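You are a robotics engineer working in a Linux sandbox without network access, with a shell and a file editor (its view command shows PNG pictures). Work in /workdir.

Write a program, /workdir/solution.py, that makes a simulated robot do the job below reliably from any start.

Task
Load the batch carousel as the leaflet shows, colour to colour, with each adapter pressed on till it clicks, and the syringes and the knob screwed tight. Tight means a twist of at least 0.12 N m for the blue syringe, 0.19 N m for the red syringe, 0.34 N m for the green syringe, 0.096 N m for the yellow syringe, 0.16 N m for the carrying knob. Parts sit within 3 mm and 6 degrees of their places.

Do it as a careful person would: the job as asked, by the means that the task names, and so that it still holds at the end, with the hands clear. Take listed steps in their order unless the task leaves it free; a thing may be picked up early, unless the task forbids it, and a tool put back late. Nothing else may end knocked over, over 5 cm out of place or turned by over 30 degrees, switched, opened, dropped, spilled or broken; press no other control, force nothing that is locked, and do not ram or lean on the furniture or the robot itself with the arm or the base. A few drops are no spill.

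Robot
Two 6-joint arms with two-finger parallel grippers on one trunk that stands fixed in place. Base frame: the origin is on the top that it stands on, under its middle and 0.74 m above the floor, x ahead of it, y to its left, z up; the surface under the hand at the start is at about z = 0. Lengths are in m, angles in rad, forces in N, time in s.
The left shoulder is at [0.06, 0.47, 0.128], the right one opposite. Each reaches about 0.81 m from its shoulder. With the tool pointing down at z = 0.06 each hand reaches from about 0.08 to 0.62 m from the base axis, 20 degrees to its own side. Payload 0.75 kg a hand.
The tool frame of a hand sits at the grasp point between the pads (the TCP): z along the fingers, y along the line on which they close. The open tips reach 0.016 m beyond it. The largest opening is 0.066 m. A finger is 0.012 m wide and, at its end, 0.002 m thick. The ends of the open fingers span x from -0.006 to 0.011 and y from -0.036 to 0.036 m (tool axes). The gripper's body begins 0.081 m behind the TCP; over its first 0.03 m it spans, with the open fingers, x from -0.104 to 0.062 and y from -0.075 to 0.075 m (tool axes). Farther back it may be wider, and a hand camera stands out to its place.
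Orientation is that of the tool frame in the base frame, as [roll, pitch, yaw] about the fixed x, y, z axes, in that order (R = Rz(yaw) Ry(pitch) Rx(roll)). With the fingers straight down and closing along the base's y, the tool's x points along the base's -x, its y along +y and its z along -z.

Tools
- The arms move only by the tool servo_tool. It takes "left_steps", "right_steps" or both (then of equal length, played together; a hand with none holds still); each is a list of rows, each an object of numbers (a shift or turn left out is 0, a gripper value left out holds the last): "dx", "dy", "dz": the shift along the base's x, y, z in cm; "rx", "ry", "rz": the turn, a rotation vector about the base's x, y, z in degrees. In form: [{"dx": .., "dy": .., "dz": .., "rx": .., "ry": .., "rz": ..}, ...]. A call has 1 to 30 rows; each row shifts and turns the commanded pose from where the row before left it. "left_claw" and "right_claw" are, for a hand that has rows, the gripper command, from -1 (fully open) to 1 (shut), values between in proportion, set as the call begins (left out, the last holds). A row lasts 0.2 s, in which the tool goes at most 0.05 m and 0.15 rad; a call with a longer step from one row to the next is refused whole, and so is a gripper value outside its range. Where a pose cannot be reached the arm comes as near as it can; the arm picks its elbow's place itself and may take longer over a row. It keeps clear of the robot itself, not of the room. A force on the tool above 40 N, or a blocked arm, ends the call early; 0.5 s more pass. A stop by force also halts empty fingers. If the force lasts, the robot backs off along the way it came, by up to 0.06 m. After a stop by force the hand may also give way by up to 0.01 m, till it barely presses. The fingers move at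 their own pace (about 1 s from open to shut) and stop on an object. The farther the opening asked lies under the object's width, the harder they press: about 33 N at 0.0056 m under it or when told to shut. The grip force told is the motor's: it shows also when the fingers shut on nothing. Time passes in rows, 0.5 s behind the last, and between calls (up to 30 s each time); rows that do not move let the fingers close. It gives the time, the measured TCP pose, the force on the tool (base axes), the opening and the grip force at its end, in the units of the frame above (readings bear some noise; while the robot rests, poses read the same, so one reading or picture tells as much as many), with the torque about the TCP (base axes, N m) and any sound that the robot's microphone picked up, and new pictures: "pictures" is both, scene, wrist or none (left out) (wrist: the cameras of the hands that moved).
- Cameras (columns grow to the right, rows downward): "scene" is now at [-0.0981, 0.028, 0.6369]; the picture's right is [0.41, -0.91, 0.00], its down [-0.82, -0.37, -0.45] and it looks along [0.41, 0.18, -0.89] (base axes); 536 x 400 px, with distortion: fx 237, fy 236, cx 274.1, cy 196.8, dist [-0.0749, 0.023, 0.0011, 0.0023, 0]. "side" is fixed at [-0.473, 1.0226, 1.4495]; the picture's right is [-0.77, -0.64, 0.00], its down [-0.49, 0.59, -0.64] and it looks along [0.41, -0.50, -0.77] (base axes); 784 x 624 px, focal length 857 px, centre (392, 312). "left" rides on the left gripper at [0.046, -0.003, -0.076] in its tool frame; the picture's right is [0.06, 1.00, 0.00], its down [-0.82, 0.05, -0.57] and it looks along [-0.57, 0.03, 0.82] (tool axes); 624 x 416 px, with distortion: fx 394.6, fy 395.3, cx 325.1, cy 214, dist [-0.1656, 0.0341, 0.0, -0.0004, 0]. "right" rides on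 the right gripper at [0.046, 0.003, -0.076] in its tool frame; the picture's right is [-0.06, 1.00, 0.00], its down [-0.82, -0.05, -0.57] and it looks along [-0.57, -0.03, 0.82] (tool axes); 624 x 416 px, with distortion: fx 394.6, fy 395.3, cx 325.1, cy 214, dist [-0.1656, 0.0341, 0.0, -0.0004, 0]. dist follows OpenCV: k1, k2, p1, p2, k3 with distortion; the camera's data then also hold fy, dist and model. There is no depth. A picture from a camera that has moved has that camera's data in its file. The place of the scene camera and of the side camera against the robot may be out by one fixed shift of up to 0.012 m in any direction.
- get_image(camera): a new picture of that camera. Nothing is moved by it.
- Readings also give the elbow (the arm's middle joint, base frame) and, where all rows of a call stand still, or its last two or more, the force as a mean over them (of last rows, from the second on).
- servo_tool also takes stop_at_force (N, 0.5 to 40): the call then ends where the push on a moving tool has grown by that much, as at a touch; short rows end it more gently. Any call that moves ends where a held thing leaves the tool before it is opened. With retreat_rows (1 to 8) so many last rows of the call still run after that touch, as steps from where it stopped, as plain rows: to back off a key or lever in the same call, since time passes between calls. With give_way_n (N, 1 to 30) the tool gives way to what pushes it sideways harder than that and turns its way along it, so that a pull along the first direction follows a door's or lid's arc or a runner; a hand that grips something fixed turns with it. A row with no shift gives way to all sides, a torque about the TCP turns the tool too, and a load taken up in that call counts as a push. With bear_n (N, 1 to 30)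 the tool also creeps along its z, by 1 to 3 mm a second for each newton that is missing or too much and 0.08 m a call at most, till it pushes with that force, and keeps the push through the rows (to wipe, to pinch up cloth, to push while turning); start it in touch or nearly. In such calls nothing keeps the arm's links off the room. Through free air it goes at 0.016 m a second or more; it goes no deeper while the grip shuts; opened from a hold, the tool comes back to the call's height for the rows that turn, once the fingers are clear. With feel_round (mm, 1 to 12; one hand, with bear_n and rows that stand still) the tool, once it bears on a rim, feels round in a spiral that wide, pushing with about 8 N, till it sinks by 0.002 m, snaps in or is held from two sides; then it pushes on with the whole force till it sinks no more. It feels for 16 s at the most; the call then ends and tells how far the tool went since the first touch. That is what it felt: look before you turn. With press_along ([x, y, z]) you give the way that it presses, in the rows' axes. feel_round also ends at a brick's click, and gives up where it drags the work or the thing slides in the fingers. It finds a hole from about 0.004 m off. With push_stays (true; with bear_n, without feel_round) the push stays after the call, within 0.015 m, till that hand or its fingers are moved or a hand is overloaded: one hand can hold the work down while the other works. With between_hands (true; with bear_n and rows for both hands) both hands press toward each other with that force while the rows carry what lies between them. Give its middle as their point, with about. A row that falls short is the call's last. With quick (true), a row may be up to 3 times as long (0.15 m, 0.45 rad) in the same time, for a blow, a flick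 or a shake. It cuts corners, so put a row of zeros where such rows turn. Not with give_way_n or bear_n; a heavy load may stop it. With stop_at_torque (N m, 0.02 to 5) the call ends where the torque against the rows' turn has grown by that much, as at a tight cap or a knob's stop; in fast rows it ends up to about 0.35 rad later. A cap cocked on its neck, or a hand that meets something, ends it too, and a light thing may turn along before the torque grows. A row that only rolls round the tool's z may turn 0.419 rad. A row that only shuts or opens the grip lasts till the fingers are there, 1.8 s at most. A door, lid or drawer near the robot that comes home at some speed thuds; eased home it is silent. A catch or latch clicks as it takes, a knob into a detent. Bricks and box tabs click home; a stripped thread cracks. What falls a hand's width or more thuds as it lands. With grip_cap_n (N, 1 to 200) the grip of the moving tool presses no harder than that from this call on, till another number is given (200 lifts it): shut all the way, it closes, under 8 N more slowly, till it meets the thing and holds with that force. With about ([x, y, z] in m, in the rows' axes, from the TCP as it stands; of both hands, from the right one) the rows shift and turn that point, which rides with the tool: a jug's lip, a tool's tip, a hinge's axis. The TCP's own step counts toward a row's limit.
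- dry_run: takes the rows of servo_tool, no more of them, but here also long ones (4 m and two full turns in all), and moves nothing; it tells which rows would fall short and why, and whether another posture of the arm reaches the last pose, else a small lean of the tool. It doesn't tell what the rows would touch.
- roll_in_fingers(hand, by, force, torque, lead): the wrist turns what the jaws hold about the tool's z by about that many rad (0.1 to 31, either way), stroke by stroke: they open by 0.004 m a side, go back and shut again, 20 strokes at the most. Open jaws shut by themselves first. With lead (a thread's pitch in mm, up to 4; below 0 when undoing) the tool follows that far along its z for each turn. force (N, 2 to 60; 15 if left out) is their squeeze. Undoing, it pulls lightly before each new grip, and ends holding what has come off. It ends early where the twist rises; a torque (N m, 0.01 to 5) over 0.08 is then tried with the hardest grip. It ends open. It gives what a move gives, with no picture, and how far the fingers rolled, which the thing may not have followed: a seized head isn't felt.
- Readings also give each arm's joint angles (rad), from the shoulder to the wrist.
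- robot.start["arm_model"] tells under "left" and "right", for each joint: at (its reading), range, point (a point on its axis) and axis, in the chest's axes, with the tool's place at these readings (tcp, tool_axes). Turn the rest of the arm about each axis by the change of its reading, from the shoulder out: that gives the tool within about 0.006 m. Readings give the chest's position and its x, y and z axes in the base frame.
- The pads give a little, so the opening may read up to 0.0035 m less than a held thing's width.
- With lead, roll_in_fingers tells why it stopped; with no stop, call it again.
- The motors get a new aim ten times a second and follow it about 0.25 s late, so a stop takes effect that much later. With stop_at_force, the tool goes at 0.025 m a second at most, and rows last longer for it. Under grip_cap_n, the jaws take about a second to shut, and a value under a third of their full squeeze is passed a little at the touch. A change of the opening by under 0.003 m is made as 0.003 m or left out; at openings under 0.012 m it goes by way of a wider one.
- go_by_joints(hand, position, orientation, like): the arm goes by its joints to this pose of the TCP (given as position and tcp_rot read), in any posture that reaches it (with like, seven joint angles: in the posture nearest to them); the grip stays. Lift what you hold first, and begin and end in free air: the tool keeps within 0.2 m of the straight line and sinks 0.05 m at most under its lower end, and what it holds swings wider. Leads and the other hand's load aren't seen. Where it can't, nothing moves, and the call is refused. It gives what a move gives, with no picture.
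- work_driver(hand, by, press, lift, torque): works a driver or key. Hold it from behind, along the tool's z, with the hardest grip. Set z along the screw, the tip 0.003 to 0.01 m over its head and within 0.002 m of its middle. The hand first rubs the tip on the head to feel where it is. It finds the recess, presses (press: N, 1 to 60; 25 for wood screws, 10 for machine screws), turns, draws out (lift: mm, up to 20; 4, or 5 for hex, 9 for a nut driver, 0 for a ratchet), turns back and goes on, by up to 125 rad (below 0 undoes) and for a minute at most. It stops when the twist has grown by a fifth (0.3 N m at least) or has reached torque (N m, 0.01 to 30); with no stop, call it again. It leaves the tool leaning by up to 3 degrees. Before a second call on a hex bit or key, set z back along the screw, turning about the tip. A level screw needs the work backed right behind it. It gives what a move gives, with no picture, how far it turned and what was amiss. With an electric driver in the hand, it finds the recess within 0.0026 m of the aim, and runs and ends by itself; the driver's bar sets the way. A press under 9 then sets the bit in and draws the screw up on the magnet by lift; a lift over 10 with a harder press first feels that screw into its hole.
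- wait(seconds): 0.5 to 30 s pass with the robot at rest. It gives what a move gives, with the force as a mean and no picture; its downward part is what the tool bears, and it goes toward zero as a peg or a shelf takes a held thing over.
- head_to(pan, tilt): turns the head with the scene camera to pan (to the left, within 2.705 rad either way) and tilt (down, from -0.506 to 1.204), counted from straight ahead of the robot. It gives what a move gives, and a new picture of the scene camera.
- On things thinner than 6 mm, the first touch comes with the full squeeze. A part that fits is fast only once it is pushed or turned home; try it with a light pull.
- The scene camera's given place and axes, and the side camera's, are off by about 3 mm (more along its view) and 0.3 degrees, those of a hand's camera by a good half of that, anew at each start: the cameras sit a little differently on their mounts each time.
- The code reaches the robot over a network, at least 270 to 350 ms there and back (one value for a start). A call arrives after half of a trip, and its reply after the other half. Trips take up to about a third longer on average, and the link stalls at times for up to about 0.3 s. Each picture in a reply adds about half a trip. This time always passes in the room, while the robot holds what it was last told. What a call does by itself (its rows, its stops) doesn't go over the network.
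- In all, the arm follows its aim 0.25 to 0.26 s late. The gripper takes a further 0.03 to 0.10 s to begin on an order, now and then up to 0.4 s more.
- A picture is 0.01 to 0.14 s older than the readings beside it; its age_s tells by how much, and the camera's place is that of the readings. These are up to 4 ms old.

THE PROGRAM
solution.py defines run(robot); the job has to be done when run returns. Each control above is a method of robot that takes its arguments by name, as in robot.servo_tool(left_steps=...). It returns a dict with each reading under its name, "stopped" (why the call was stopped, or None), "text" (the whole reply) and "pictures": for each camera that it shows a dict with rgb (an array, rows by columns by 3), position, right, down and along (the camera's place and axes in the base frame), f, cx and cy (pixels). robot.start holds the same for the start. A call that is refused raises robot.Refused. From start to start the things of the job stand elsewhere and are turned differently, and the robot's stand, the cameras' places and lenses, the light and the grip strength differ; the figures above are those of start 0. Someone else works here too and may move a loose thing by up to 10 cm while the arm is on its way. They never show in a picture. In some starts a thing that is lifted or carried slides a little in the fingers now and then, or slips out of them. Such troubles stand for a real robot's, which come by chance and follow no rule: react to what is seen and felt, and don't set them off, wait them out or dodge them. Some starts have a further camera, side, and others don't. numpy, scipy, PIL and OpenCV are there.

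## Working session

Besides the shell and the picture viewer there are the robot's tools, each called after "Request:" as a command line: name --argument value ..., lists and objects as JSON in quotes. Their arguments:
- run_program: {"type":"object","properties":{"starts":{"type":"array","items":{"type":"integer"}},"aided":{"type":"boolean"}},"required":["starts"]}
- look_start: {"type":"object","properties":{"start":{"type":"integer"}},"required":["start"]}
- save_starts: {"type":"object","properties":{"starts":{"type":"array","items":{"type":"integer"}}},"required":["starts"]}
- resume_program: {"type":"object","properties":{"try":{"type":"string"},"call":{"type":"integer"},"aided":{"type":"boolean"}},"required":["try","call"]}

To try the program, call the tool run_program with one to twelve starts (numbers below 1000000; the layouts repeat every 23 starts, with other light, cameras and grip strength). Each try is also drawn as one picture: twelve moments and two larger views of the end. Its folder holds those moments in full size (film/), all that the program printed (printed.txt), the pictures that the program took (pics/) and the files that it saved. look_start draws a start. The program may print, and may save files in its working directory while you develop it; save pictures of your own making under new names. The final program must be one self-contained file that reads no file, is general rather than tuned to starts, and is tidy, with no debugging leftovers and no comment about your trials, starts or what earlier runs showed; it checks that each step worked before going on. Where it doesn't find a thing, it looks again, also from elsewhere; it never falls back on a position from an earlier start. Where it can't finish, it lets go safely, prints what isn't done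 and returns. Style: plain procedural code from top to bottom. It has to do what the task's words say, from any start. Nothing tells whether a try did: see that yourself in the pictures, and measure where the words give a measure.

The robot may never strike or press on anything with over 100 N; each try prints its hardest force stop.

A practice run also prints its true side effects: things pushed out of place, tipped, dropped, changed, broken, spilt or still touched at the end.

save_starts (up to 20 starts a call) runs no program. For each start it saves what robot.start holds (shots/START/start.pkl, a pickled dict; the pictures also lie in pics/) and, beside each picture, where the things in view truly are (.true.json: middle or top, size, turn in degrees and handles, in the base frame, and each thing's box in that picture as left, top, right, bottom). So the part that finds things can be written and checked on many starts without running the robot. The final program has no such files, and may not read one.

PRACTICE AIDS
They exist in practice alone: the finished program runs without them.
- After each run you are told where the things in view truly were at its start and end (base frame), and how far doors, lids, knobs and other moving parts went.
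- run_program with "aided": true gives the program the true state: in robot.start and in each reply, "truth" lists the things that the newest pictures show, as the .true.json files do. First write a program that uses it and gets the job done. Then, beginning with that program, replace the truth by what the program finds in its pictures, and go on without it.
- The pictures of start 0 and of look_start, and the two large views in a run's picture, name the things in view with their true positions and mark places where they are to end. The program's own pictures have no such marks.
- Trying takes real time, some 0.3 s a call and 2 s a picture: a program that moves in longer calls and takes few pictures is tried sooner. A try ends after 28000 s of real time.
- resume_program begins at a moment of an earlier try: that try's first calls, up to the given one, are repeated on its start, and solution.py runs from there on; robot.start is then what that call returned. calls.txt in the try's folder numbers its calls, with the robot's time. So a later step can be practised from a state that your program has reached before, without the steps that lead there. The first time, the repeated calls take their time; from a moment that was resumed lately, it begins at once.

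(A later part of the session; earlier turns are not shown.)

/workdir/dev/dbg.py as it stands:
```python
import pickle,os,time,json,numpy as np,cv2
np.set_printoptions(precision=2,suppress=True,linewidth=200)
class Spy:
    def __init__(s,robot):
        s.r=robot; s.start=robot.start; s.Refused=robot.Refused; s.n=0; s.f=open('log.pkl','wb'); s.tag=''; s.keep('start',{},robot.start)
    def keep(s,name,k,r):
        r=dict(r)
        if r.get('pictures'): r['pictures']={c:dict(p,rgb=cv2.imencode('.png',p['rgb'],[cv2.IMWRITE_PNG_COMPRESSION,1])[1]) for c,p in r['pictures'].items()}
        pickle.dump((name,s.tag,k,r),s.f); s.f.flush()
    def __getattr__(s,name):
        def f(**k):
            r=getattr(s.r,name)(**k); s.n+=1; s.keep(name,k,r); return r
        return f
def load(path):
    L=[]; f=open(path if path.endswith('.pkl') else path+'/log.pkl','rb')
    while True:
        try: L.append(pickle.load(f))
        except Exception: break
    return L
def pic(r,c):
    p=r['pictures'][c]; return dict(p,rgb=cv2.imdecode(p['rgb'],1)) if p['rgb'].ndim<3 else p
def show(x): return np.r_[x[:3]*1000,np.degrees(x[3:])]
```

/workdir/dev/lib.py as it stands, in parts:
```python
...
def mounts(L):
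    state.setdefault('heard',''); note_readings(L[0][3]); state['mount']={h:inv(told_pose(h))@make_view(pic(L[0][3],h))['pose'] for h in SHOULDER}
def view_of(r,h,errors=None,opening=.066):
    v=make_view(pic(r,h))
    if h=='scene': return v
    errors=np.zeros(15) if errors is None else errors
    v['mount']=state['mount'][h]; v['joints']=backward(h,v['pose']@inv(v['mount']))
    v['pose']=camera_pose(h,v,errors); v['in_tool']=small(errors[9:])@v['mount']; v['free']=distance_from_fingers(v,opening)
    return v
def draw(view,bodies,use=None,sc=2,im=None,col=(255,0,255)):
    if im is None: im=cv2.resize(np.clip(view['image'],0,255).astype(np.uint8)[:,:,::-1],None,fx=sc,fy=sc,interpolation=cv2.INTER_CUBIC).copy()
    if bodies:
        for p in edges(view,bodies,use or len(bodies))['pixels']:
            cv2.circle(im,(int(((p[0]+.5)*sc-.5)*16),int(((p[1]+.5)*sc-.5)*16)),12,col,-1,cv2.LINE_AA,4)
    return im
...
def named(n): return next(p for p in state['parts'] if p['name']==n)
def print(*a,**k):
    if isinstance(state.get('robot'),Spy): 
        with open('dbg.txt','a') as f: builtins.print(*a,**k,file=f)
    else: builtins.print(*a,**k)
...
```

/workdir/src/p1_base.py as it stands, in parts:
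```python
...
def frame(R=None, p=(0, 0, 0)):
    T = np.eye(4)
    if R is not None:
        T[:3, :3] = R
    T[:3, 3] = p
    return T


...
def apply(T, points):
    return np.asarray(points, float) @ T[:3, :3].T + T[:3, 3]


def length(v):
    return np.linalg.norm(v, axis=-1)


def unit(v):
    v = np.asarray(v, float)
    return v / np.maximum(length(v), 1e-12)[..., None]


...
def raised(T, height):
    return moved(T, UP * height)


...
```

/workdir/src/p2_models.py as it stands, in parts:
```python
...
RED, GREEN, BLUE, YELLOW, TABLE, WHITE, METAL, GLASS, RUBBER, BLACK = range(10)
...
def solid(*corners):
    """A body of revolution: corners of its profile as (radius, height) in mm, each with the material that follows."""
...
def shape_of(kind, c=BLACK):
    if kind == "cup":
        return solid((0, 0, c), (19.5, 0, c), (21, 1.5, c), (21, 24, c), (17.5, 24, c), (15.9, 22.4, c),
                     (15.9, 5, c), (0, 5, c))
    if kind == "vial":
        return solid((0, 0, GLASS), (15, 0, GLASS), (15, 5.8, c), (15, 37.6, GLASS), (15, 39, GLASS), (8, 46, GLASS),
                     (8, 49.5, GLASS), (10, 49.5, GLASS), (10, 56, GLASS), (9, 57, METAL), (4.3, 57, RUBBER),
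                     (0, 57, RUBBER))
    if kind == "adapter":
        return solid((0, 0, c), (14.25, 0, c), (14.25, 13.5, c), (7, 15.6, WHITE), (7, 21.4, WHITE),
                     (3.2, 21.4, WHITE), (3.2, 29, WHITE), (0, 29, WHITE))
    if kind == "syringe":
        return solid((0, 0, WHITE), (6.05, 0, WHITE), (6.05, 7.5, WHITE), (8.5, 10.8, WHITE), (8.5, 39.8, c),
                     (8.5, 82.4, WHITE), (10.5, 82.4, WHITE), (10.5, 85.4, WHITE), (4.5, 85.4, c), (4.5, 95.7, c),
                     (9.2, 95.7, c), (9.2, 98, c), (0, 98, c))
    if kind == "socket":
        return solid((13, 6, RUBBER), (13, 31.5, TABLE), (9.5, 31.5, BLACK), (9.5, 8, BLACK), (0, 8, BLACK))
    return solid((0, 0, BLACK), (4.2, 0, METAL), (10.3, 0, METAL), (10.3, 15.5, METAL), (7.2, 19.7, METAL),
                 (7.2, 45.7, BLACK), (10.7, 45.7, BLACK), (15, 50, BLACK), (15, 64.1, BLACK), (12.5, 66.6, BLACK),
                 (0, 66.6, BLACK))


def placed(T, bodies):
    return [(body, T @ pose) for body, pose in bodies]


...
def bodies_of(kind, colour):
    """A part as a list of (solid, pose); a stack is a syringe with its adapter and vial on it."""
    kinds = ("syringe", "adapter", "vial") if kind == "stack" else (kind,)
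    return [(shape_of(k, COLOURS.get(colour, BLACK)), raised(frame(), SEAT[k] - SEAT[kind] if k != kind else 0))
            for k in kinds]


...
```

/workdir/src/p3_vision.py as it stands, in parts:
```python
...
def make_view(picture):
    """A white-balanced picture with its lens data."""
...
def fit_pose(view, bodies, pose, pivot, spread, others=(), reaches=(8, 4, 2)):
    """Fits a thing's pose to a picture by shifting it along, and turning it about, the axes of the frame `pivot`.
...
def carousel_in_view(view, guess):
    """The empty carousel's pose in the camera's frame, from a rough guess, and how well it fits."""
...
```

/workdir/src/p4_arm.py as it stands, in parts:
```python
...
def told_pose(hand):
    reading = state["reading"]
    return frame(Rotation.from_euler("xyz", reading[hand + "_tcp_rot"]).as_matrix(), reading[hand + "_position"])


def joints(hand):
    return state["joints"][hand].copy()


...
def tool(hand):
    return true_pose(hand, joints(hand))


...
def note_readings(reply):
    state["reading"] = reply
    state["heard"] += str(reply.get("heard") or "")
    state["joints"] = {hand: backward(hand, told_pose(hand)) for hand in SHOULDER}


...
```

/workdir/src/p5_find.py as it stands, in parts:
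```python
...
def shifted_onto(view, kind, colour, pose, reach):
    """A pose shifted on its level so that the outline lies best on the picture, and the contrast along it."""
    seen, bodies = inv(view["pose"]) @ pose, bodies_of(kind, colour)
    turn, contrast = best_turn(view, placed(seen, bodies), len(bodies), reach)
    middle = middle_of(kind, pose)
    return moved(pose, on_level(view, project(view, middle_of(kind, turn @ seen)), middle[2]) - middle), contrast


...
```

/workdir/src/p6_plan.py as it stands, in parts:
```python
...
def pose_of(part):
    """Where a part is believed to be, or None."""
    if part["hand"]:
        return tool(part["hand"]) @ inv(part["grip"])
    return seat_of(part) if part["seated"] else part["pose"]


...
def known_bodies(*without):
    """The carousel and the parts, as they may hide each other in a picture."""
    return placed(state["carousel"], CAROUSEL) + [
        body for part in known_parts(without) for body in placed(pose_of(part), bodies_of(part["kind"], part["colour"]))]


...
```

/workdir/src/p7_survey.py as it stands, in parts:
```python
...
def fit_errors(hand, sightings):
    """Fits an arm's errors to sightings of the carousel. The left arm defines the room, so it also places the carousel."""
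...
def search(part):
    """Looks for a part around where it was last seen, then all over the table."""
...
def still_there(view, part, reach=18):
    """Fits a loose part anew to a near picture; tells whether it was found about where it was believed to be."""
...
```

```bash
cd /workdir/dev; cat > t7.py <<'E'
from lib import *
for run in sys.argv[1:]:
  L=load('/workdir/runs/'+run)
  for i,(n,t,k,r) in enumerate(L):
    if n=='get_image' and 'syringe' in t and t.split()[0] in('lifted','held','meet','seated'):
        c=t.split()[1]; tr={x['name']:x for x in r['truth']}
        v,a=tr.get(c+' vial'),tr.get(c+' vial adapter')
        if v and a and (v['centre'][2]>.06 or t[0]=='s'): 
            s=tr.get(c+' syringe')
            print(run,i,t,[x and x['tilt'] for x in (v,a,s)],round(length(np.array(v['centre'])-a['centre'])*1000,1), s and np.degrees(np.arccos(unit(np.array(a['centre'])-v['centre'])@unit(np.array(s['centre'])-a['centre']))).round(1))
E
python3 t7.py 025_start14 025_start0 025_start12
```

```text
025_start14 724 lifted green syringe [1, 1, 1] 34.0 2.8
025_start14 729 held green syringe [68, 68, 69] 33.7 1.8
025_start14 731 meet green syringe [68, 68, 69] 34.5 1.7
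025_start14 737 meet green syringe [68, 69, 69] 34.1 2.6
025_start14 770 held green syringe [69, 69, 69] 33.3 1.2
025_start14 773 held green syringe [1, 0, 0] 34.0 2.0
025_start14 782 held green syringe [5, 0, 0] 34.1 3.8
025_start14 784 held green syringe [6, 0, 0] 34.1 3.8
025_start14 793 held green syringe [6, 0, 0] 35.1 3.7
025_start14 795 held green syringe [6, 0, 0] 35.1 4.2
025_start14 804 held green syringe [6, 0, 0] 34.1 3.8
025_start14 806 held green syringe [7, 1, 1] 34.1 3.4
025_start14 815 held green syringe [7, 0, 0] 34.1 3.8
025_start14 817 held green syringe [7, 0, 0] 34.1 5.3
025_start14 826 held green syringe [8, 0, 0] 35.1 5.2
025_start14 828 held green syringe [8, 0, 0] 35.1 6.1
025_start14 837 held green syringe [9, 1, 1] 34.2 7.9
025_start14 839 held green syringe [9, 0, 0] 35.2 5.9
025_start14 914 lifted yellow syringe [0, 1, None] 34.0 None
025_start14 921 held yellow syringe [67, 68, None] 34.5 None
025_start14 923 meet yellow syringe [67, 68, None] 33.7 None
025_start14 929 meet yellow syringe [67, 68, None] 33.7 None
025_start14 944 held yellow syringe [67, 68, None] 34.1 None
025_start14 947 held yellow syringe [1, 0, None] 34.0 None
025_start14 956 seated yellow syringe [0, 1, None] 33.0 None
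025_start14 1007 lifted blue syringe [0, 1, 1] 34.0 1.7
025_start14 1013 held blue syringe [58, 58, 58] 33.3 1.9
025_start14 1016 meet blue syringe [58, 58, 58] 34.1 1.4
025_start14 1020 meet blue syringe [58, 58, 58] 34.2 1.3
025_start14 1038 held blue syringe [58, 58, 58] 34.1 2.1
025_start14 1041 held blue syringe [0, 0, 0] 34.0 0.0
025_start14 1051 seated blue syringe [0, 1, 1] 33.0 1.4
025_start0 691 lifted yellow syringe [1, 2, None] 34.0 None
025_start0 696 held yellow syringe [67, 69, None] 34.2 None
025_start0 698 meet yellow syringe [67, 69, None] 34.7 None
025_start0 704 meet yellow syringe [67, 69, None] 34.0 None
025_start0 726 held yellow syringe [68, 70, None] 34.4 None
025_start0 729 held yellow syringe [2, 0, None] 34.0 None
025_start0 737 seated yellow syringe [0, 2, None] 34.0 None
025_start0 793 lifted blue syringe [1, 1, 1] 34.0 2.0
025_start0 798 held blue syringe [64, 64, 64] 33.2 1.3
025_start0 800 meet blue syringe [64, 64, 64] 34.1 0.9
025_start0 806 meet blue syringe [64, 64, 64] 33.8 2.2
025_start0 826 held blue syringe [64, 64, 64] 34.3 0.7
025_start0 829 held blue syringe [1, 0, 0] 33.0 0.0
025_start0 840 seated blue syringe [0, 1, 1] 33.0 2.5
025_start12 885 lifted blue syringe [1, 0, 0] 34.0 1.7
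025_start12 890 held blue syringe [67, 68, 68] 34.2 0.9
025_start12 892 meet blue syringe [67, 68, 68] 33.4 2.5
025_start12 895 meet blue syringe [67, 68, 68] 33.4 2.5
025_start12 912 held blue syringe [68, 68, 68] 34.2 1.4
025_start12 915 held blue syringe [1, 1, 1] 34.0 1.7
025_start12 926 seated blue syringe [0, 0, 0] 34.0 0.0
025_start12 993 lifted red syringe [0, 1, 1] 34.0 1.0
025_start12 998 held red syringe [57, 58, 58] 33.9 2.2
025_start12 1001 meet red syringe [57, 58, 58] 33.9 2.2
025_start12 1007 meet red syringe [57, 58, 58] 33.9 2.2
025_start12 1030 held red syringe [56, 58, 58] 34.0 2.4
025_start12 1032 held red syringe [1, 1, 1] 34.0 1.0
025_start12 1040 seated red syringe [0, 1, 1] 33.0 0.7
```

```bash
cd /workdir/dev; python3 - <<'E'
from lib import *
L=load('/workdir/runs/025_start14'); mounts(L)
e=[];I=[]
for i in range(2,len(L)):
    if L[i][0]=='get_image' and 'left' in L[i][3]['pictures'] and 'left_position' in L[i-1][3]:
        note_readings(L[i-1][3]); v=make_view(pic(L[i][3],'left')); T=v['pose']@inv(state['mount']['left']); e.append(show(six(inv(told_pose('left'))@T))); I.append((i,L[i][1],len(L[i-1][2].get('left_steps',[]))))
e=np.array(e); print(np.median(e,0),np.median(np.abs(e-np.median(e,0)),0))
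for k in range(20,50): print(I[k],e[k])
print(L[5][3]['pictures']['left'].keys()); print(L[6][3]['text'][:700])
E
```

```text
[-0.62  0.13 -0.08 -0.04 -0.06 -0.01] [0.41 0.36 0.12 0.05 0.05 0.04]
(87, 'meet knob', 14) [-0.95  0.6   0.06 -0.11 -0.03 -0.05]
(93, 'meet knob', 4) [-1.27  0.52 -0.08 -0.15  0.02 -0.04]
(104, 'held knob', 0) [-1.05  0.6   0.14 -0.13 -0.03 -0.09]
(106, 'held knob', 15) [-0.9   0.91 -0.18 -0.06  0.01  0.07]
(181, 'look', 23) [-1.31  0.85 -0.26 -0.2  -0.07 -0.03]
(183, 'look', 23) [-0.59 -0.43 -0.12  0.01 -0.13 -0.01]
(185, 'look', 17) [-1.18 -0.08  0.12 -0.03 -0.2  -0.04]
(212, 'look', 14) [-1.39  0.56 -0.49 -0.15 -0.17 -0.  ]
(214, 'look', 23) [-0.45 -0.41  0.11  0.03 -0.1   0.01]
(216, 'look', 17) [-1.05  0.14 -0.15 -0.07 -0.14  0.08]
(241, 'look', 14) [-1.17  0.59 -0.19 -0.19 -0.12 -0.01]
(243, 'look', 23) [-0.54 -0.32 -0.15  0.05 -0.06 -0.05]
(246, 'over green cup', 8) [-0.42  0.36  0.08  0.01 -0.03 -0.05]
(252, 'near green cup', 4) [-0.02  0.22 -0.22  0.    0.06 -0.04]
(258, 'held green cup', 8) [ 0.37  0.12  0.   -0.09 -0.01 -0.05]
(263, 'held green cup', 8) [-1.54  0.63  0.24 -0.06 -0.09 -0.  ]
(273, 'seated green cup', 1) [-0.75  0.61 -0.15 -0.1  -0.09 -0.03]
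(276, 'over yellow cup', 18) [-0.13  0.12 -0.18 -0.06  0.02 -0.06]
(283, 'near yellow cup', 4) [-0.44  0.07 -0.06 -0.01 -0.03 -0.04]
(287, 'held yellow cup', 8) [-0.11 -0.13  0.03 -0.01 -0.02  0.02]
(290, 'held yellow cup', 8) [-0.01 -0.13 -0.15  0.01  0.01 -0.  ]
(300, 'seated yellow cup', 1) [-0.26 -0.   -0.14  0.09 -0.05  0.04]
(302, 'over red cup', 14) [-0.55 -0.39 -0.25  0.04 -0.08  0.01]
(306, 'near red cup', 7) [-0.71 -0.04 -0.22  0.05 -0.16  0.11]
(310, 'over blue cup', 1) [-0.64 -0.18 -0.1   0.04 -0.08  0.02]
(314, 'near blue cup', 7) [ 0.01 -0.29 -0.12  0.02 -0.   -0.01]
(319, 'held blue cup', 8) [-0.33 -0.13  0.12  0.07 -0.13  0.06]
(321, 'held blue cup', 9) [-0.5  -0.22 -0.13 -0.01 -0.04  0.07]
(329, 'seated blue cup', 1) [-0.56 -0.63  0.15 -0.   -0.11 -0.  ]
(331, 'look', 8) [-0.55 -0.58 -0.03 -0.03 -0.11 -0.  ]
dict_keys(['position', 'right', 'down', 'along', 'f', 'cx', 'cy', 'fy', 'dist', 'model', 'age_s', 'rgb'])
time: 13.2
left_position: [0.3027, 0.1731, 0.1771]
left_tcp_rot: [-3.14, -0.393, 2.257]
left_contact_force: [-0.1, 0.6, -0.4]
left_ft_torque: [-0.06, 0.15, -0.02]
left_width: 0.066
left_grasp_force: 0.1
left_joint angles: [0.885, 0.36, 0.0, 1.299, 0.002, 1.876, 0.0]
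left_elbow: [0.1618, 0.345, 0.3879]
right_position: [0.2563, -0.3331, 0.2543]
right_tcp_rot: [3.138, 0.003, -2.534]
right_contact_force: [-0.7, 0.6, -0.3]
right_ft_torque: [-0.02, 0.16, -0.04]
right_width: 0.066
right_grasp_force: 0.0
right_joint angles: [0.606, -0.394, 0.0, 1.878, 0.003, 1.655, -0.003]
right_elbow: [0.0111, -0.5039, 0.428]
left joints allow a turn about the tool's z of: [2.967, -2.967]
chest position: [-0.0, -0.
```

```bash
cd /workdir/dev; python3 - <<'E'
from lib import *
import re
L=load('/workdir/runs/025_start14'); mounts(L)
A=[];B=[];C=[]
print(list(L[6][3]))
for i in range(2,len(L)):
    if L[i][0]=='get_image' and 'left' in L[i][3]['pictures'] and 'left_position' in L[i-1][3]:
        r=L[i-1][3]; note_readings(r); v=view_of(L[i][3],'left')
        a=np.array(eval(re.search(r'left_joint angles: (.*)',r['text']).group(1)))
        A.append(a[[0,1,3,4,5,6]]); B.append(joints('left')); C.append(v['joints'])
A,B,C=map(np.array,(A,B,C))
for name,Q in (('read',B),('cam',C)):
    for j in range(6):
        X=np.c_[A[:,j],np.ones(len(A))]; c=np.linalg.lstsq(X,Q[:,j],rcond=None)[0]; print(name,j,c.round(4).tolist(),(np.std(Q[:,j]-X@c)*1000).round(2),end=' | ')
    print()
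E
```

```text
['stopped', 'text', 'time', 'left_position', 'left_tcp_rot', 'left_contact_force', 'left_ft_torque', 'left_width', 'left_grasp_force', 'left_joint angles', 'left_elbow', 'right_position', 'right_tcp_rot', 'right_contact_force', 'right_ft_torque', 'right_width', 'right_grasp_force', 'right_joint angles', 'right_elbow', "left joints allow a turn about the tool's z of", 'chest position', 'chest axes', 'head pan, tilt', 'truth', 'pictures']
read 0 [-1.0, 0.0] 0.72 | read 1 [0.9997, -0.0016] 0.8 | read 2 [0.9997, 0.0021] 0.95 | read 3 [-0.9993, -0.0001] 1.12 | read 4 [1.0007, -0.0013] 1.03 | read 5 [-1.0002, -0.0009] 1.15 | 
cam 0 [-1.001, 0.0001] 0.99 | cam 1 [0.9984, -0.0021] 1.17 | cam 2 [0.9979, 0.0063] 1.53 | cam 3 [-0.9998, -0.0013] 1.75 | cam 4 [1.0002, -0.001] 1.62 | cam 5 [-0.9996, -0.0013] 1.62 | 
```

```bash
cd /workdir/dev; cat > t8.py <<'E'
from lib import *
for run in sys.argv[1:]:
    L=load('/workdir/runs/'+run); S=pickle.load(open('/workdir/runs/'+run+'/state_67.pkl','rb'))
    mounts(L)
    for h in SHOULDER:
        G=[]
        for i in range(2,67):
            if L[i][1]=='cal' and L[i][0]=='get_image' and h in L[i][3]['pictures']:
                v=view_of(L[i][3],h,S['errors'][h]); seen,q=carousel_in_view(v,inv(v['pose'])@S['carousel'])
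                a=np.array(L[i-1][3][h+'_joint angles'])[[0,1,3,4,5,6]]*([-1,1,1,-1,1,-1])
                note_readings(L[i-1][3])
                G.append((v['joints'],a,joints(h),v['mount'],seen))
        if h=='right': print((G[0][0]-G[0][1]).round(3).tolist())
        for k in range(3):
            state['carousel']=S['carousel']; state['errors']={}
            fit_errors(h,[({'joints':g[k],'mount':g[3]},g[4]) for g in G])
E
python3 t8.py 025_start14 025_start0 025_start12 | paste - - - - - - - 
```

```text
calibrated left 7 0.88	calibrated left 7 0.99	calibrated left 7 0.91	[2.5, -0.0, 0.001, -0.0, -0.001, 0.005]	calibrated right 4 0.21	calibrated right 4 177.51	calibrated right 4 0.25
calibrated left 7 0.73	calibrated left 7 0.77	calibrated left 7 0.81	[2.525, -0.003, 0.002, -0.001, -0.003, 0.01]	calibrated right 4 0.24	calibrated right 4 187.41	calibrated right 4 0.26
calibrated left 7 0.42	calibrated left 7 0.74	calibrated left 7 0.49	[2.524, -0.001, 0.003, -0.003, -0.003, -0.014]	calibrated right 4 0.13	calibrated right 4 174.8	calibrated right 4 0.3
```

```bash
cd /workdir/dev; cat > t9.py <<'E'
from lib import *
L=load('/workdir/runs/025_start14')
state.update(pickle.load(open('/workdir/runs/025_start14/state_545.pkl','rb')))
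part=named('red adapter'); ims=[]
for i in range(545,566):
    if L[i][0]=='get_image':
        h=list(L[i][3]['pictures'])[0]; v=view_of(L[i][3],h,state['errors'][h],L[i-1][3][h+'_width'])
        still_there(v,part)
        im=draw(v,placed(inv(v['pose'])@part['pose'],bodies_of('adapter','red')),sc=2)
        ims.append(im[:600,300:950])
cv2.imwrite('../v/m.png',np.hstack(ims[-3:]))
E
python3 t9.py
```

```text
   see red adapter [-0.  0.  0.] 8.0 0.0 0.0 0
   see red adapter [-0.5  2.8  0.1] 8.1 0.0 0.54 149
   see red adapter [-0.7  0.4  0. ] 8.0 0.0 0.7 80
   see red adapter [-0.4  1.5  0.1] 8.1 0.0 0.99 89
   see red adapter [0.4 0.5 0.1] 8.2 0.0 0.58 141
   see red adapter [-0.5  0.7  0.1] 8.3 0.0 0.44 196
   see red adapter [-0.  0.  0.] 8.2 0.0 0.0 0
```

View /workdir/v/m.png

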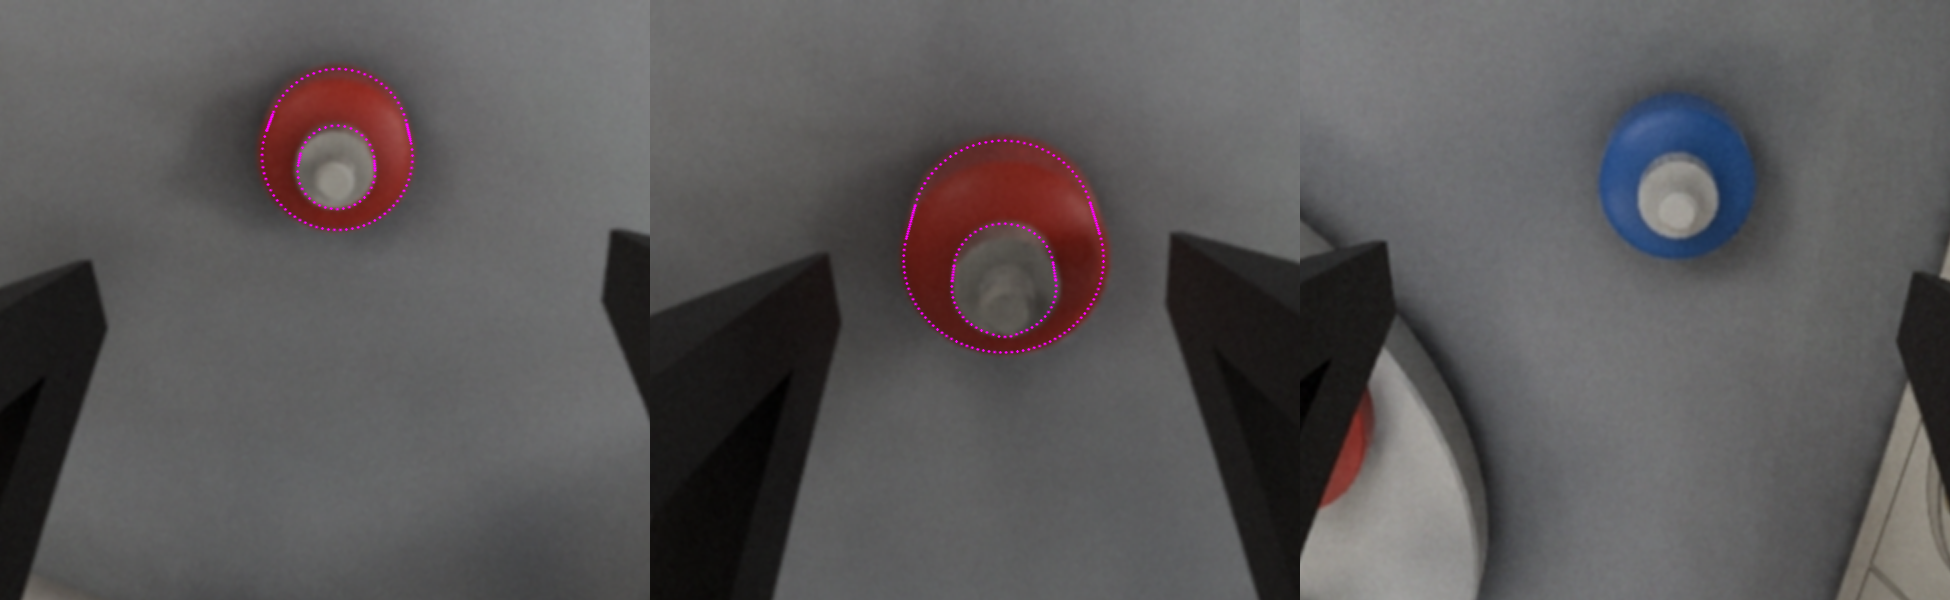

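```bash
cd /workdir/dev; cat > t10.py <<'E'
from lib import *
import re
for run in sys.argv[1:]:
    L=load('/workdir/runs/'+run); R={}
    ns=sorted(int(re.findall(r'\d+',f)[-1]) for f in glob.glob('/workdir/runs/'+run+'/state_*.pkl'))
    for i,(n,t,k,r) in enumerate(L):
        if n=='get_image' and t.split()[0] in('over','near'):
            state.update(pickle.load(open(f'/workdir/runs/{run}/state_{max(x for x in ns if x<i)}.pkl','rb')))
            part=named(t[5:]); h=list(r['pictures'])[0]
            if part['pose'] is None or part['kind'] not in('cup','vial','adapter') or part['pose'][2,3]>.005: continue
            v=view_of(r,h,state['errors'][h],L[i-1][3][h+'_width']); P=shifted_onto(v,part['kind'],part['colour'],part['pose'],18)[0]; P[2,3]=0
            P,q,c=fit_pose(v,bodies_of(part['kind'],part['colour']),P,frame(None,P[:3,3]),[.005,.005,.01,0,0,0],reaches=(8,4,3,2))
            if q>.6: R.setdefault((h,part['kind'],t[:4]),[]).append(f"{part['colour'][0]}{P[2,3]*1000:.1f}({q:.2f})")
    for k in sorted(R): print(run,*k,*R[k][:6])
print({t['name']:t['size'] for t in L[0][3]['truth']})
E
python3 t10.py 025_start14 025_start0 025_start12
```

```text
025_start14 left adapter near g2.6(0.96) y2.7(0.97) b2.6(0.97)
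025_start14 left adapter over g3.0(0.97) y3.1(0.99) b2.8(0.99)
025_start14 left cup near g-0.4(1.00) y-0.2(0.97) b-0.5(0.98)
025_start14 left cup over g-0.8(0.99) y-0.2(0.98) r-0.5(0.99) b-0.9(0.99)
025_start14 left vial near g1.8(0.89) y1.9(0.83) r2.0(0.85) b2.9(0.69)
025_start14 left vial over g1.6(0.92) y2.1(0.91) r2.9(1.00) r2.8(1.00) r1.3(0.87) b1.9(0.86)
025_start14 right adapter near r4.1(0.97)
025_start14 right adapter over r4.7(1.00) r4.6(0.99)
025_start0 left adapter near y1.5(0.98) b2.0(0.96)
025_start0 left adapter over y1.6(0.99) b2.5(1.00)
025_start0 left cup near g-0.3(0.97) y-0.5(0.97) r0.1(0.99) b-0.7(0.99)
025_start0 left cup over g-0.6(0.98) y-0.5(0.98) r-0.4(0.98) b-1.0(0.98)
025_start0 left vial near y1.9(0.81)
025_start0 left vial over y2.3(0.90)
025_start12 left adapter near b1.7(0.93) r2.3(0.98)
025_start12 left adapter over b2.2(0.97) r3.0(0.99)
025_start12 left cup near b-0.3(1.00) y-0.2(0.97) r-0.1(0.98) g-0.6(0.97)
025_start12 left cup over b-0.7(0.99) y-0.5(0.97) r-0.4(0.99) g-1.1(0.99)
025_start12 left vial near b3.3(0.79) r3.0(0.79)
025_start12 left vial over b1.6(0.98) r2.6(0.86)
{'batch carousel': [0.2, 0.2, 0.048], 'blue vial cup': [0.042, 0.042, 0.024], 'blue vial': [0.03, 0.03, 0.057], 'red vial cup': [0.042, 0.042, 0.024], 'red vial': [0.03, 0.03, 0.057], 'green vial cup': [0.042, 0.042, 0.024], 'green vial': [0.03, 0.03, 0.057], 'yellow vial cup': [0.042, 0.042, 0.024], 'yellow vial': [0.03, 0.03, 0.057], 'blue vial adapter': [0.029, 0.029, 0.029], 'blue syringe': [0.03, 0.019, 0.098], 'red vial adapter': [0.029, 0.029, 0.029], 'red syringe': [0.03, 0.019, 0.098], 'green vial adapter': [0.029, 0.029, 0.029], 'green syringe': [0.03, 0.019, 0.098], 'yellow vial adapter': [0.029, 0.029, 0.029]}
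```

```bash
cd /workdir; python3 - <<'E'
import re
p='src/p2_models.py'; s=open(p).read()
s=s.replace("""        return solid((0, 0, GLASS), (15, 0, GLASS), (15, 5.8, c), (15, 37.6, GLASS), (15, 39, GLASS), (8, 46, GLASS),
                     (8, 49.5, GLASS), (10, 49.5, GLASS), (10, 56, GLASS), (9, 57, METAL), (4.3, 57, RUBBER),
                     (0, 57, RUBBER))""","""        return solid((0, 0, GLASS), (15, 0, GLASS), (15.25, 5.8, c), (15.25, 37.6, GLASS), (15, 39, GLASS),
                     (8, 46, GLASS), (8, 49.5, GLASS), (10, 49.5, GLASS), (10, 56, GLASS), (9, 57, METAL),
                     (4.3, 57, RUBBER), (0, 57, RUBBER))""")
s=s.replace("(14.25, 0, c), (14.25, 13.5, c)","(14.5, 0, c), (14.5, 13.5, c)")
s=s.replace("(15, 50, BLACK), (15, 64.1, BLACK), (12.5, 66.6, BLACK),\n                 (0, 66.6, BLACK))","(14.7, 50, BLACK), (14.7, 64.1, BLACK),\n                 (12.2, 66.6, BLACK), (0, 66.6, BLACK))")
open(p,'w').write(s)
E
cd dev; python3 t10.py 025_start14 025_start12 | grep -v cup;  cat > t11.py <<'E'
from lib import *
L=load('/workdir/runs/025_start14')
state.update(pickle.load(open('/workdir/runs/025_start14/state_792.pkl','rb')))
part=named('green syringe'); ims=[]
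for i in (773,782,784,793,795,804,806,815,817,826,837):
    tr={t['name']:np.array(t['centre']) for t in L[i][3]['truth']}
    v=view_of(L[i][3],'left',state['errors']['left'],.016); state['joints']['left']=v['joints']
    P=pose_of(part); B=bodies_of('stack','green'); pivot = tool('left') @ frame(None, UP * 0.008)
    P,q0,_=fit_pose(v,B[:2],P,pivot,[.002]*3+[.008,.008,.004],known_bodies(part)+placed(P,B[2:]),reaches=(6,4,2))
    joint=P@raised(frame(),.073-.0919)
    V,q,c=fit_pose(v,B[2:],P,frame(None,joint[:3,3]),[0,0,0,.05,.05,0],placed(P,B[:2])+known_bodies(part),(12,8,4,2))
    c0=[0,0,.023-.0919+.0285]
    a=tr['green vial adapter']; t=tr['green vial']-(a+(a-tr['green syringe'])*34/57)
    print(i,((apply(V,c0)-apply(P,c0))*1000).round(1),(t*1000).round(1),round(q,2),c,round(q0,2))
    if i in(773,784,837): ims.append(draw(v,placed(inv(v['pose']),placed(V,B[2:])+placed(P,B[:2])+known_bodies(part)),1,sc=4)[:520,1000:1600])
cv2.imwrite('../v/m.png',np.hstack(ims))
E
python3 t11.py
```

```text
025_start14 left adapter near g1.1(0.98) y1.2(0.98) b1.0(0.99)
025_start14 left adapter over g0.8(0.97) y1.0(0.99) b0.7(0.99)
025_start14 left vial near g0.8(0.87) y0.9(0.81) r1.7(0.83) b1.8(0.69)
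025_start14 left vial over g0.2(0.93) y0.9(0.90) r2.9(1.00) r2.8(1.00) r0.2(0.92) b0.7(0.88)
025_start14 right adapter near r2.5(0.98)
025_start14 right adapter over r2.7(1.00) r2.4(0.99)
025_start12 left adapter near b0.3(0.93) r0.8(0.99)
025_start12 left adapter over b0.3(0.97) r0.7(1.00)
025_start12 left vial near b1.0(0.90) r1.1(0.92)
025_start12 left vial over b0.4(0.96) r1.0(0.85)
773 [-0.3  0.2  0. ] [-1.  -0.6  0. ] 0.86 21 0.79
782 [ 0.1  0.2 -0. ] [-2.  1.  0.] 0.22 23 0.75
784 [0.2 0.2 0. ] [-2.  1.  0.] 0.26 23 0.75
793 [-0.2 -0.2  0. ] [-2.  1. -1.] 0.17 23 0.76
795 [-0. -0. -0.] [-2.   1.6 -1. ] 0.09 22 0.75
804 [ 0.  0. -0.] [-2.  1.  0.] 0.14 22 0.76
806 [-0.1 -0.   0. ] [-2.   0.4  0. ] 0.27 22 0.75
815 [-0.2 -0.2  0. ] [-2.  1.  0.] 0.17 23 0.76
817 [-0.2 -0.2  0. ] [-3.  1.  0.] 0.23 22 0.75
826 [-0.1 -0.1  0. ] [-3.  1. -1.] 0.13 23 0.74
837 [-0.2 -0.2  0. ] [-4.6  1.   0. ] 0.13 23 0.75
```

View /workdir/v/m.png

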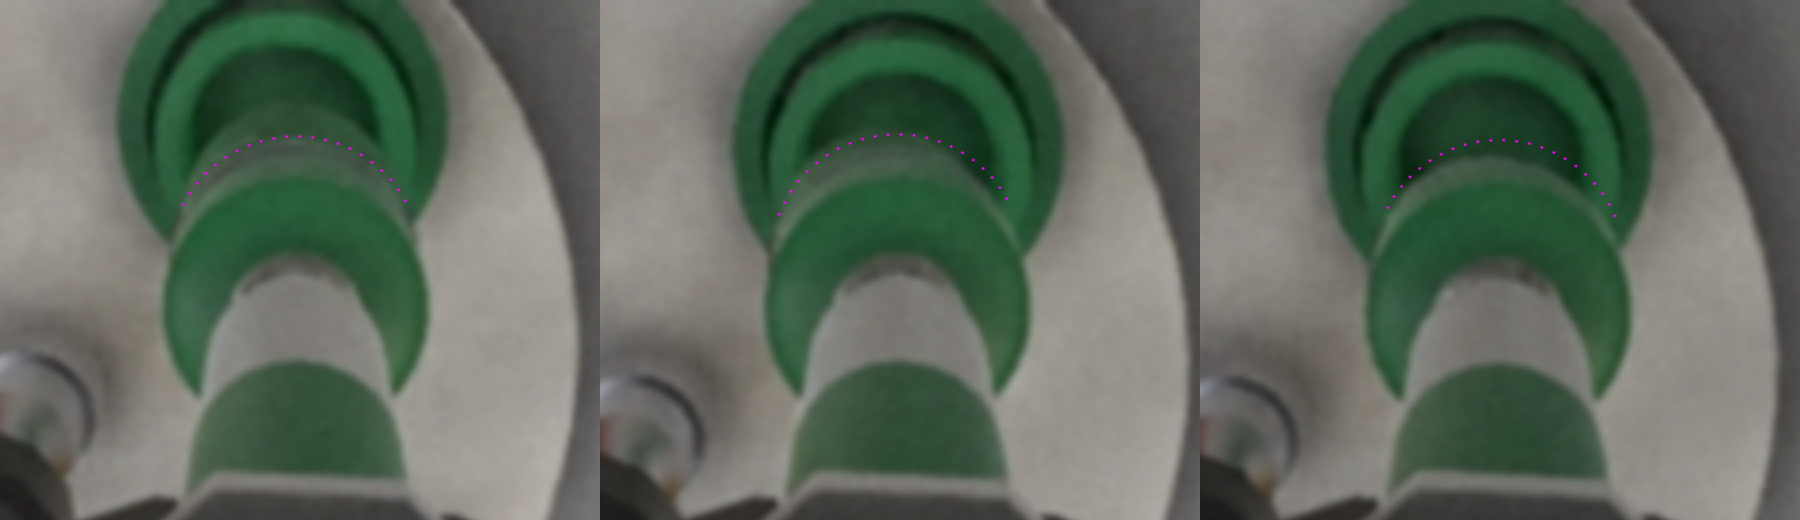

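```bash
cd /workdir/dev; cat > t12.py <<'E'
from lib import *
L=load('/workdir/runs/'+sys.argv[1])
for rng in sys.argv[2:]:
  a,b=map(int,rng.split('-'))
  for i in range(a,b+1):
    n,t,k,r=L[i]
    if 'left_position' not in r: print(i,t); continue
    R=Rotation.from_euler('xyz',r['left_tcp_rot']).as_matrix()
    print(i,n[:4],len(k.get('left_steps',[])),k.get('left_claw',''),k.get('right_claw',''),np.array(r['left_joint angles'])[[0,1,3,4,5,6]].tolist(),(np.array(r['left_position'])*1000).round(1),r['left_contact_force'],round(-np.dot(r['left_ft_torque'],R[:,2]),2),r['left_width'],(r['stopped'] or '')[:10])
E
python3 t12.py 025_start14 112-126 155-176 194-200 716-720 737-767 | cut -c1-150
```

```text
112 serv 8   [0.922, 0.082, 1.878, -0.072, 1.162, 2.901] [291.4 186.7 109.4] [-1.0, 1.6, 0.4] -0.04 0.0281 
113 serv 7   [0.922, 0.089, 1.883, -0.072, 1.15, 2.899] [292.2 186.5 104.9] [-3.7, 5.8, 1.9] -0.04 0.0281 
114 serv 30   [0.918, 0.089, 1.887, -0.068, 1.145, 0.812] [292.5 186.5 104.4] [-1.4, 4.0, 5.2] 0.04 0.0279 
115 serv 30   [0.918, 0.089, 1.887, -0.068, 1.145, -1.286] [292.  186.3 104. ] [-4.0, 5.3, 2.9] 0.04 0.0282 
116 serv 23   [0.92, 0.093, 1.885, -0.068, 1.147, -2.88] [292.1 186.4 103.7] [0.5, 2.0, 4.8] 0.12 0.0282 
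117 serv 1 -0.2727272727272727  [0.92, 0.096, 1.885, -0.068, 1.147, -2.892] [291.7 186.1 102.2] [-4.7, 6.0, 0.3] -0.0 0.0423 
118 serv 30   [0.922, 0.096, 1.885, -0.068, 1.14, 1.237] [291.7 184.9 101.9] [1.7, -2.5, 1.2] -0.06 0.0423 
119 serv 12   [0.922, 0.096, 1.885, -0.07, 1.141, 2.901] [291.7 185.2 101.8] [0.2, 0.8, 0.6] 0.03 0.0423 
120 serv 1 1.0  [0.92, 0.096, 1.885, -0.07, 1.14, 2.897] [292.4 185.4 101.7] [1.6, -1.0, 2.3] -0.01 0.0279 
121 serv 30   [0.922, 0.096, 1.888, -0.07, 1.141, 0.82] [291.4 186.2 101.2] [-0.1, 2.1, 1.5] 0.05 0.0279 
122 serv 30   [0.916, 0.096, 1.888, -0.068, 1.14, -1.283] [292.8 187.  100.8] [0.5, -1.1, 0.3] 0.01 0.0279 
123 serv 23   [0.918, 0.098, 1.888, -0.068, 1.136, -2.882] [292.7 185.9 100.5] [2.5, -0.9, 0.6] 0.13 0.0281 
124 serv 1 -0.2727272727272727  [0.918, 0.098, 1.888, -0.068, 1.138, -2.894] [292.3 186.2 100.5] [-1.5, 1.9, -0.2] -0.01 0.0421 
125 serv 30   [0.922, 0.098, 1.888, -0.068, 1.138, 1.246] [291.7 185.5 100.6] [1.7, -0.4, -0.1] 0.05 0.0421 
126 serv 12   [0.922, 0.098, 1.888, -0.072, 1.141, 2.904] [291.7 186.  100.6] [1.0, -0.3, 0.3] 0.04 0.0421 
155 serv 1 1.0  [0.923, 0.099, 1.887, -0.072, 1.143, 2.927] [291.1 185.9 100. ] [-4.5, 5.5, -0.3] -0.04 0.0279 
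156 serv 30   [0.927, 0.098, 1.89, -0.07, 1.152, 0.84] [288.6 187.1 100. ] [-2.9, 3.0, 6.0] 0.06 0.0279 
157 serv 30   [0.92, 0.098, 1.892, -0.07, 1.143, 0.066] [291.2 187.6  99.6] [-2.9, 3.9, -0.2] -0.2 0.0279 stopped in
158 serv 2   [0.92, 0.098, 1.892, -0.07, 1.143, 0.065] [291.2 187.7  99.5] [1.3, -2.6, 2.0] 0.07 0.0279 
159 wait 0   [0.92, 0.098, 1.892, -0.07, 1.143, 0.065] [291.2 187.7  99.5] [0.2, -1.3, 2.2] 0.13 0.0279 
160 wait 0   [0.92, 0.098, 1.892, -0.068, 1.143, 0.065] [291.2 187.7  99.5] [1.3, -1.6, 2.1] 0.06 0.0279 
161 serv 2   [0.92, 0.098, 1.892, -0.068, 1.143, 0.059] [291.2 187.7  99.5] [0.3, -0.8, 1.0] 0.25 0.0279 
162 wait 0   [0.92, 0.098, 1.892, -0.07, 1.143, 0.056] [291.3 187.7  99.5] [0.2, -1.5, 0.8] 0.28 0.0279 
163 wait 0   [0.92, 0.098, 1.892, -0.07, 1.143, 0.056] [291.2 187.7  99.5] [0.8, -1.7, 1.4] 0.26 0.0279 
164 serv 2   [0.918, 0.098, 1.892, -0.07, 1.143, 0.033] [291.3 187.7  99.5] [1.6, -2.1, 5.0] 0.31 0.0279 
165 wait 0   [0.92, 0.098, 1.892, -0.07, 1.141, 0.031] [291.3 187.7  99.5] [2.1, -2.6, 4.2] 0.29 0.0279 
166 wait 0   [0.92, 0.098, 1.894, -0.07, 1.141, 0.03] [291.3 187.7  99.5] [1.6, -2.7, 4.1] 0.23 0.0279 
167 serv 2   [0.918, 0.098, 1.894, -0.068, 1.141, -0.003] [291.4 187.8  99.5] [-1.0, 0.4, -0.4] 0.21 0.0279 
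168 wait 0   [0.918, 0.098, 1.894, -0.068, 1.141, -0.007] [291.4 187.8  99.5] [-1.1, -0.1, 0.4] 0.17 0.0279 
169 wait 0   [0.918, 0.098, 1.894, -0.068, 1.141, -0.009] [291.4 187.8  99.5] [-1.8, -0.4, -0.3] 0.19 0.0279 
170 serv 2   [0.918, 0.098, 1.894, -0.068, 1.141, -0.026] [291.4 187.8  99.5] [-6.5, 6.4, 0.5] 0.23 0.0279 
171 wait 0   [0.918, 0.098, 1.892, -0.068, 1.143, -0.026] [291.4 187.8  99.5] [-5.5, 6.4, -0.3] 0.24 0.0279 
172 wait 0   [0.918, 0.098, 1.892, -0.068, 1.143, -0.028] [291.4 187.9  99.5] [-5.3, 4.8, -0.1] 0.2 0.0279 
173 serv 2   [0.918, 0.098, 1.892, -0.068, 1.143, -0.044] [291.5 187.8  99.5] [1.9, -1.7, 1.9] 0.34 0.0279 
174 wait 0   [0.918, 0.098, 1.892, -0.068, 1.143, -0.045] [291.5 187.8  99.5] [1.7, -3.6, 2.4] 0.34 0.0279 
175 wait 0   [0.918, 0.098, 1.892, -0.068, 1.143, -0.047] [291.5 187.8  99.5] [1.7, -2.7, 1.6] 0.31 0.0279 
176 serv 1   [0.92, 0.098, 1.892, -0.07, 1.143, -0.044] [291.4 187.7  99.5] [0.5, 1.8, -0.4] -0.22 0.0279 
194 serv 1 1.0  [0.916, 0.094, 1.89, -0.066, 1.141, 2.901] [292.1 187.  101.4] [0.7, 0.4, -0.2] -0.01 0.0285 
195 serv 4   [0.916, 0.094, 1.89, -0.066, 1.14, 2.901] [292.2 187.  101.3] [0.7, -1.9, 10.6] -0.05 0.0285 
196 serv 30   [0.916, 0.093, 1.89, -0.066, 1.14, 2.855] [292.2 187.  101.4] [0.5, 0.2, 0.3] -0.41 0.0285 stopped in
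197 serv 2   [0.916, 0.093, 1.89, -0.066, 1.14, 2.857] [292.2 187.  101.4] [-0.9, -0.1, -0.1] -0.2 0.0285 
198 wait 0   [0.916, 0.093, 1.89, -0.066, 1.14, 2.857] [292.2 187.1 101.4] [-0.6, 0.6, -0.4] -0.14 0.0285 
199 wait 0   [0.916, 0.093, 1.89, -0.066, 1.14, 2.857] [292.2 187.1 101.4] [0.0, 0.0, -0.2] -0.18 0.0285 
200 serv 2   [0.916, 0.093, 1.89, -0.065, 1.14, 2.855] [292.2 187.1 101.4] [0.0, -2.9, -0.2] 0.16 0.0285 
716 serv 4   [0.911, 0.241, 1.358, -0.049, 1.525, 2.897] [333.1 134.4 197.1] [2.7, -5.1, 1.9] 0.03 0.0156 
717 serv 9   [0.911, 0.236, 1.414, -0.058, 1.459, 2.897] [334.7 134.7 182.6] [4.0, -6.4, 9.5] 0.01 0.0156 
718 serv 30   [0.908, 0.248, 1.396, -0.052, 1.494, -0.079] [334.2 136.5 182.5] [-6.4, 8.4, -1.5] 0.03 0.0156 
719 serv 28   [0.915, 0.237, 1.415, -0.065, 1.461, -2.855] [334.5 134.7 181.8] [6.8, -9.0, 9.1] -0.0 0.0156 
720 serv 4   [0.913, 0.237, 1.414, -0.061, 1.466, -2.859] [334.1 135.6 182.2] [6.0, -7.6, 6.7] 0.0 0.0156 
737 meet green syringe
738 serv 0  -0.5151515151515151 [0.763, 0.239, 1.733, 1.208, 1.276, 2.185] [249.2  42.5 203.2] [-0.9, 1.4, -1.0] -0.02 0.0156 
739 serv 0   [0.763, 0.239, 1.731, 1.208, 1.276, 2.185] [249.3  42.5 203.2] [-1.6, 0.9, -0.5] -0.02 0.0156 
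740 serv 0   [0.763, 0.239, 1.731, 1.208, 1.276, 2.185] [249.3  42.5 203.3] [-1.1, 0.9, -1.3] 0.02 0.0156 
741 serv 0   [0.763, 0.239, 1.731, 1.208, 1.276, 2.185] [249.3  42.5 203.3] [-0.5, 0.2, 0.1] -0.01 0.0156 
742 serv 0   [0.761, 0.239, 1.731, 1.208, 1.276, 2.185] [249.4  42.5 203.3] [-0.1, 0.8, 0.0] 0.01 0.0156 
743 serv 0  1.0 [0.761, 0.239, 1.731, 1.21, 1.278, 2.185] [249.2  42.3 203.7] [-2.0, 1.1, 0.2] -0.0 0.0156 
744 serv 30   [0.759, 0.255, 1.717, 1.21, 1.3, 0.096] [249.6  41.8 202.8] [-5.8, 5.3, 0.2] 0.13 0.0156 
745 serv 30   [0.763, 0.257, 1.705, 1.19, 1.29, -1.986] [251.2  40.3 201.5] [5.0, -5.5, 0.6] 0.11 0.0156 
746 serv 12   [0.764, 0.253, 1.716, 1.206, 1.276, -2.8] [251.2  39.1 202. ] [9.0, -10.4, 1.0] 0.44 0.0156 
747 serv 1 -0.2727272727272727  [0.764, 0.253, 1.721, 1.199, 1.274, -2.847] [250.8  40.1 199.6] [8.7, -6.7, 0.2] 0.09 0.0416 
748 serv 23   [0.759, 0.258, 1.709, 1.208, 1.307, 0.335] [249.8  41.2 203.8] [-1.1, 0.9, 1.0] -0.08 0.0416 
749 serv 1 1.0  [0.759, 0.258, 1.707, 1.208, 1.307, 0.342] [249.9  41.1 204. ] [-4.7, 3.2, 1.0] -0.02 0.0159 
750 serv 30   [0.759, 0.258, 1.707, 1.211, 1.307, 0.278] [249.9  41.2 204.2] [-2.7, 4.0, -1.2] -0.38 0.0159 stopped in
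751 serv 2   [0.759, 0.258, 1.707, 1.211, 1.309, 0.278] [249.8  41.1 204.3] [1.1, -1.5, 0.3] -0.02 0.0157 
752 wait 0   [0.759, 0.258, 1.707, 1.211, 1.307, 0.278] [249.8  41.1 204.3] [1.6, -0.2, 0.5] 0.07 0.0157 
753 wait 0   [0.759, 0.258, 1.707, 1.211, 1.307, 0.278] [249.8  41.  204.2] [0.2, -1.0, 0.7] 0.05 0.0157 
754 serv 2   [0.759, 0.258, 1.707, 1.211, 1.307, 0.274] [249.8  41.  204.2] [4.7, -4.9, 2.5] 0.22 0.0157 
755 wait 0   [0.759, 0.258, 1.709, 1.211, 1.307, 0.272] [249.8  41.  204.1] [5.0, -4.7, 2.3] 0.22 0.0157 
756 wait 0   [0.759, 0.258, 1.709, 1.211, 1.307, 0.272] [249.7  41.  204. ] [4.6, -4.5, 2.0] 0.19 0.0157 
757 serv 2   [0.759, 0.258, 1.709, 1.213, 1.307, 0.267] [249.7  41.  204. ] [5.0, -4.5, 1.8] 0.42 0.0157 
758 wait 0   [0.759, 0.258, 1.71, 1.213, 1.306, 0.264] [249.7  41.  203.9] [1.0, -2.3, 0.4] 0.37 0.0157 
759 wait 0   [0.759, 0.258, 1.71, 1.213, 1.306, 0.264] [249.7  41.  203.9] [1.2, -1.6, 0.3] 0.38 0.0157 
760 serv 2   [0.759, 0.258, 1.71, 1.213, 1.306, 0.25] [249.7  41.  203.9] [-2.4, 1.4, 0.0] 0.44 0.0157 
761 wait 0   [0.759, 0.258, 1.71, 1.213, 1.306, 0.246] [249.8  41.  204. ] [-2.5, 1.3, -0.5] 0.47 0.0157 
762 wait 0   [0.759, 0.258, 1.71, 1.213, 1.306, 0.244] [249.9  41.  204. ] [-2.6, 0.7, 0.2] 0.4 0.0159 
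763 serv 2   [0.759, 0.258, 1.709, 1.213, 1.306, 0.218] [249.9  40.9 204. ] [-4.4, 3.4, 0.1] 0.52 0.0159 
764 wait 0   [0.759, 0.26, 1.709, 1.213, 1.306, 0.215] [250.   40.9 204. ] [-4.5, 2.0, -0.2] 0.48 0.0159 
765 wait 0   [0.759, 0.26, 1.709, 1.213, 1.306, 0.213] [250.1  40.8 204.1] [-4.4, 3.0, -0.3] 0.47 0.0159 
766 serv 1   [0.759, 0.26, 1.709, 1.213, 1.306, 0.223] [250.   40.8 204.1] [3.7, -2.6, -0.7] -0.19 0.0159 
767 serv 0  -0.18787878787878776 [0.759, 0.26, 1.709, 1.21, 1.306, 0.248] [249.9  41.1 203.9] [0.9, -0.2, -1.1] 0.06 0.0159 
```

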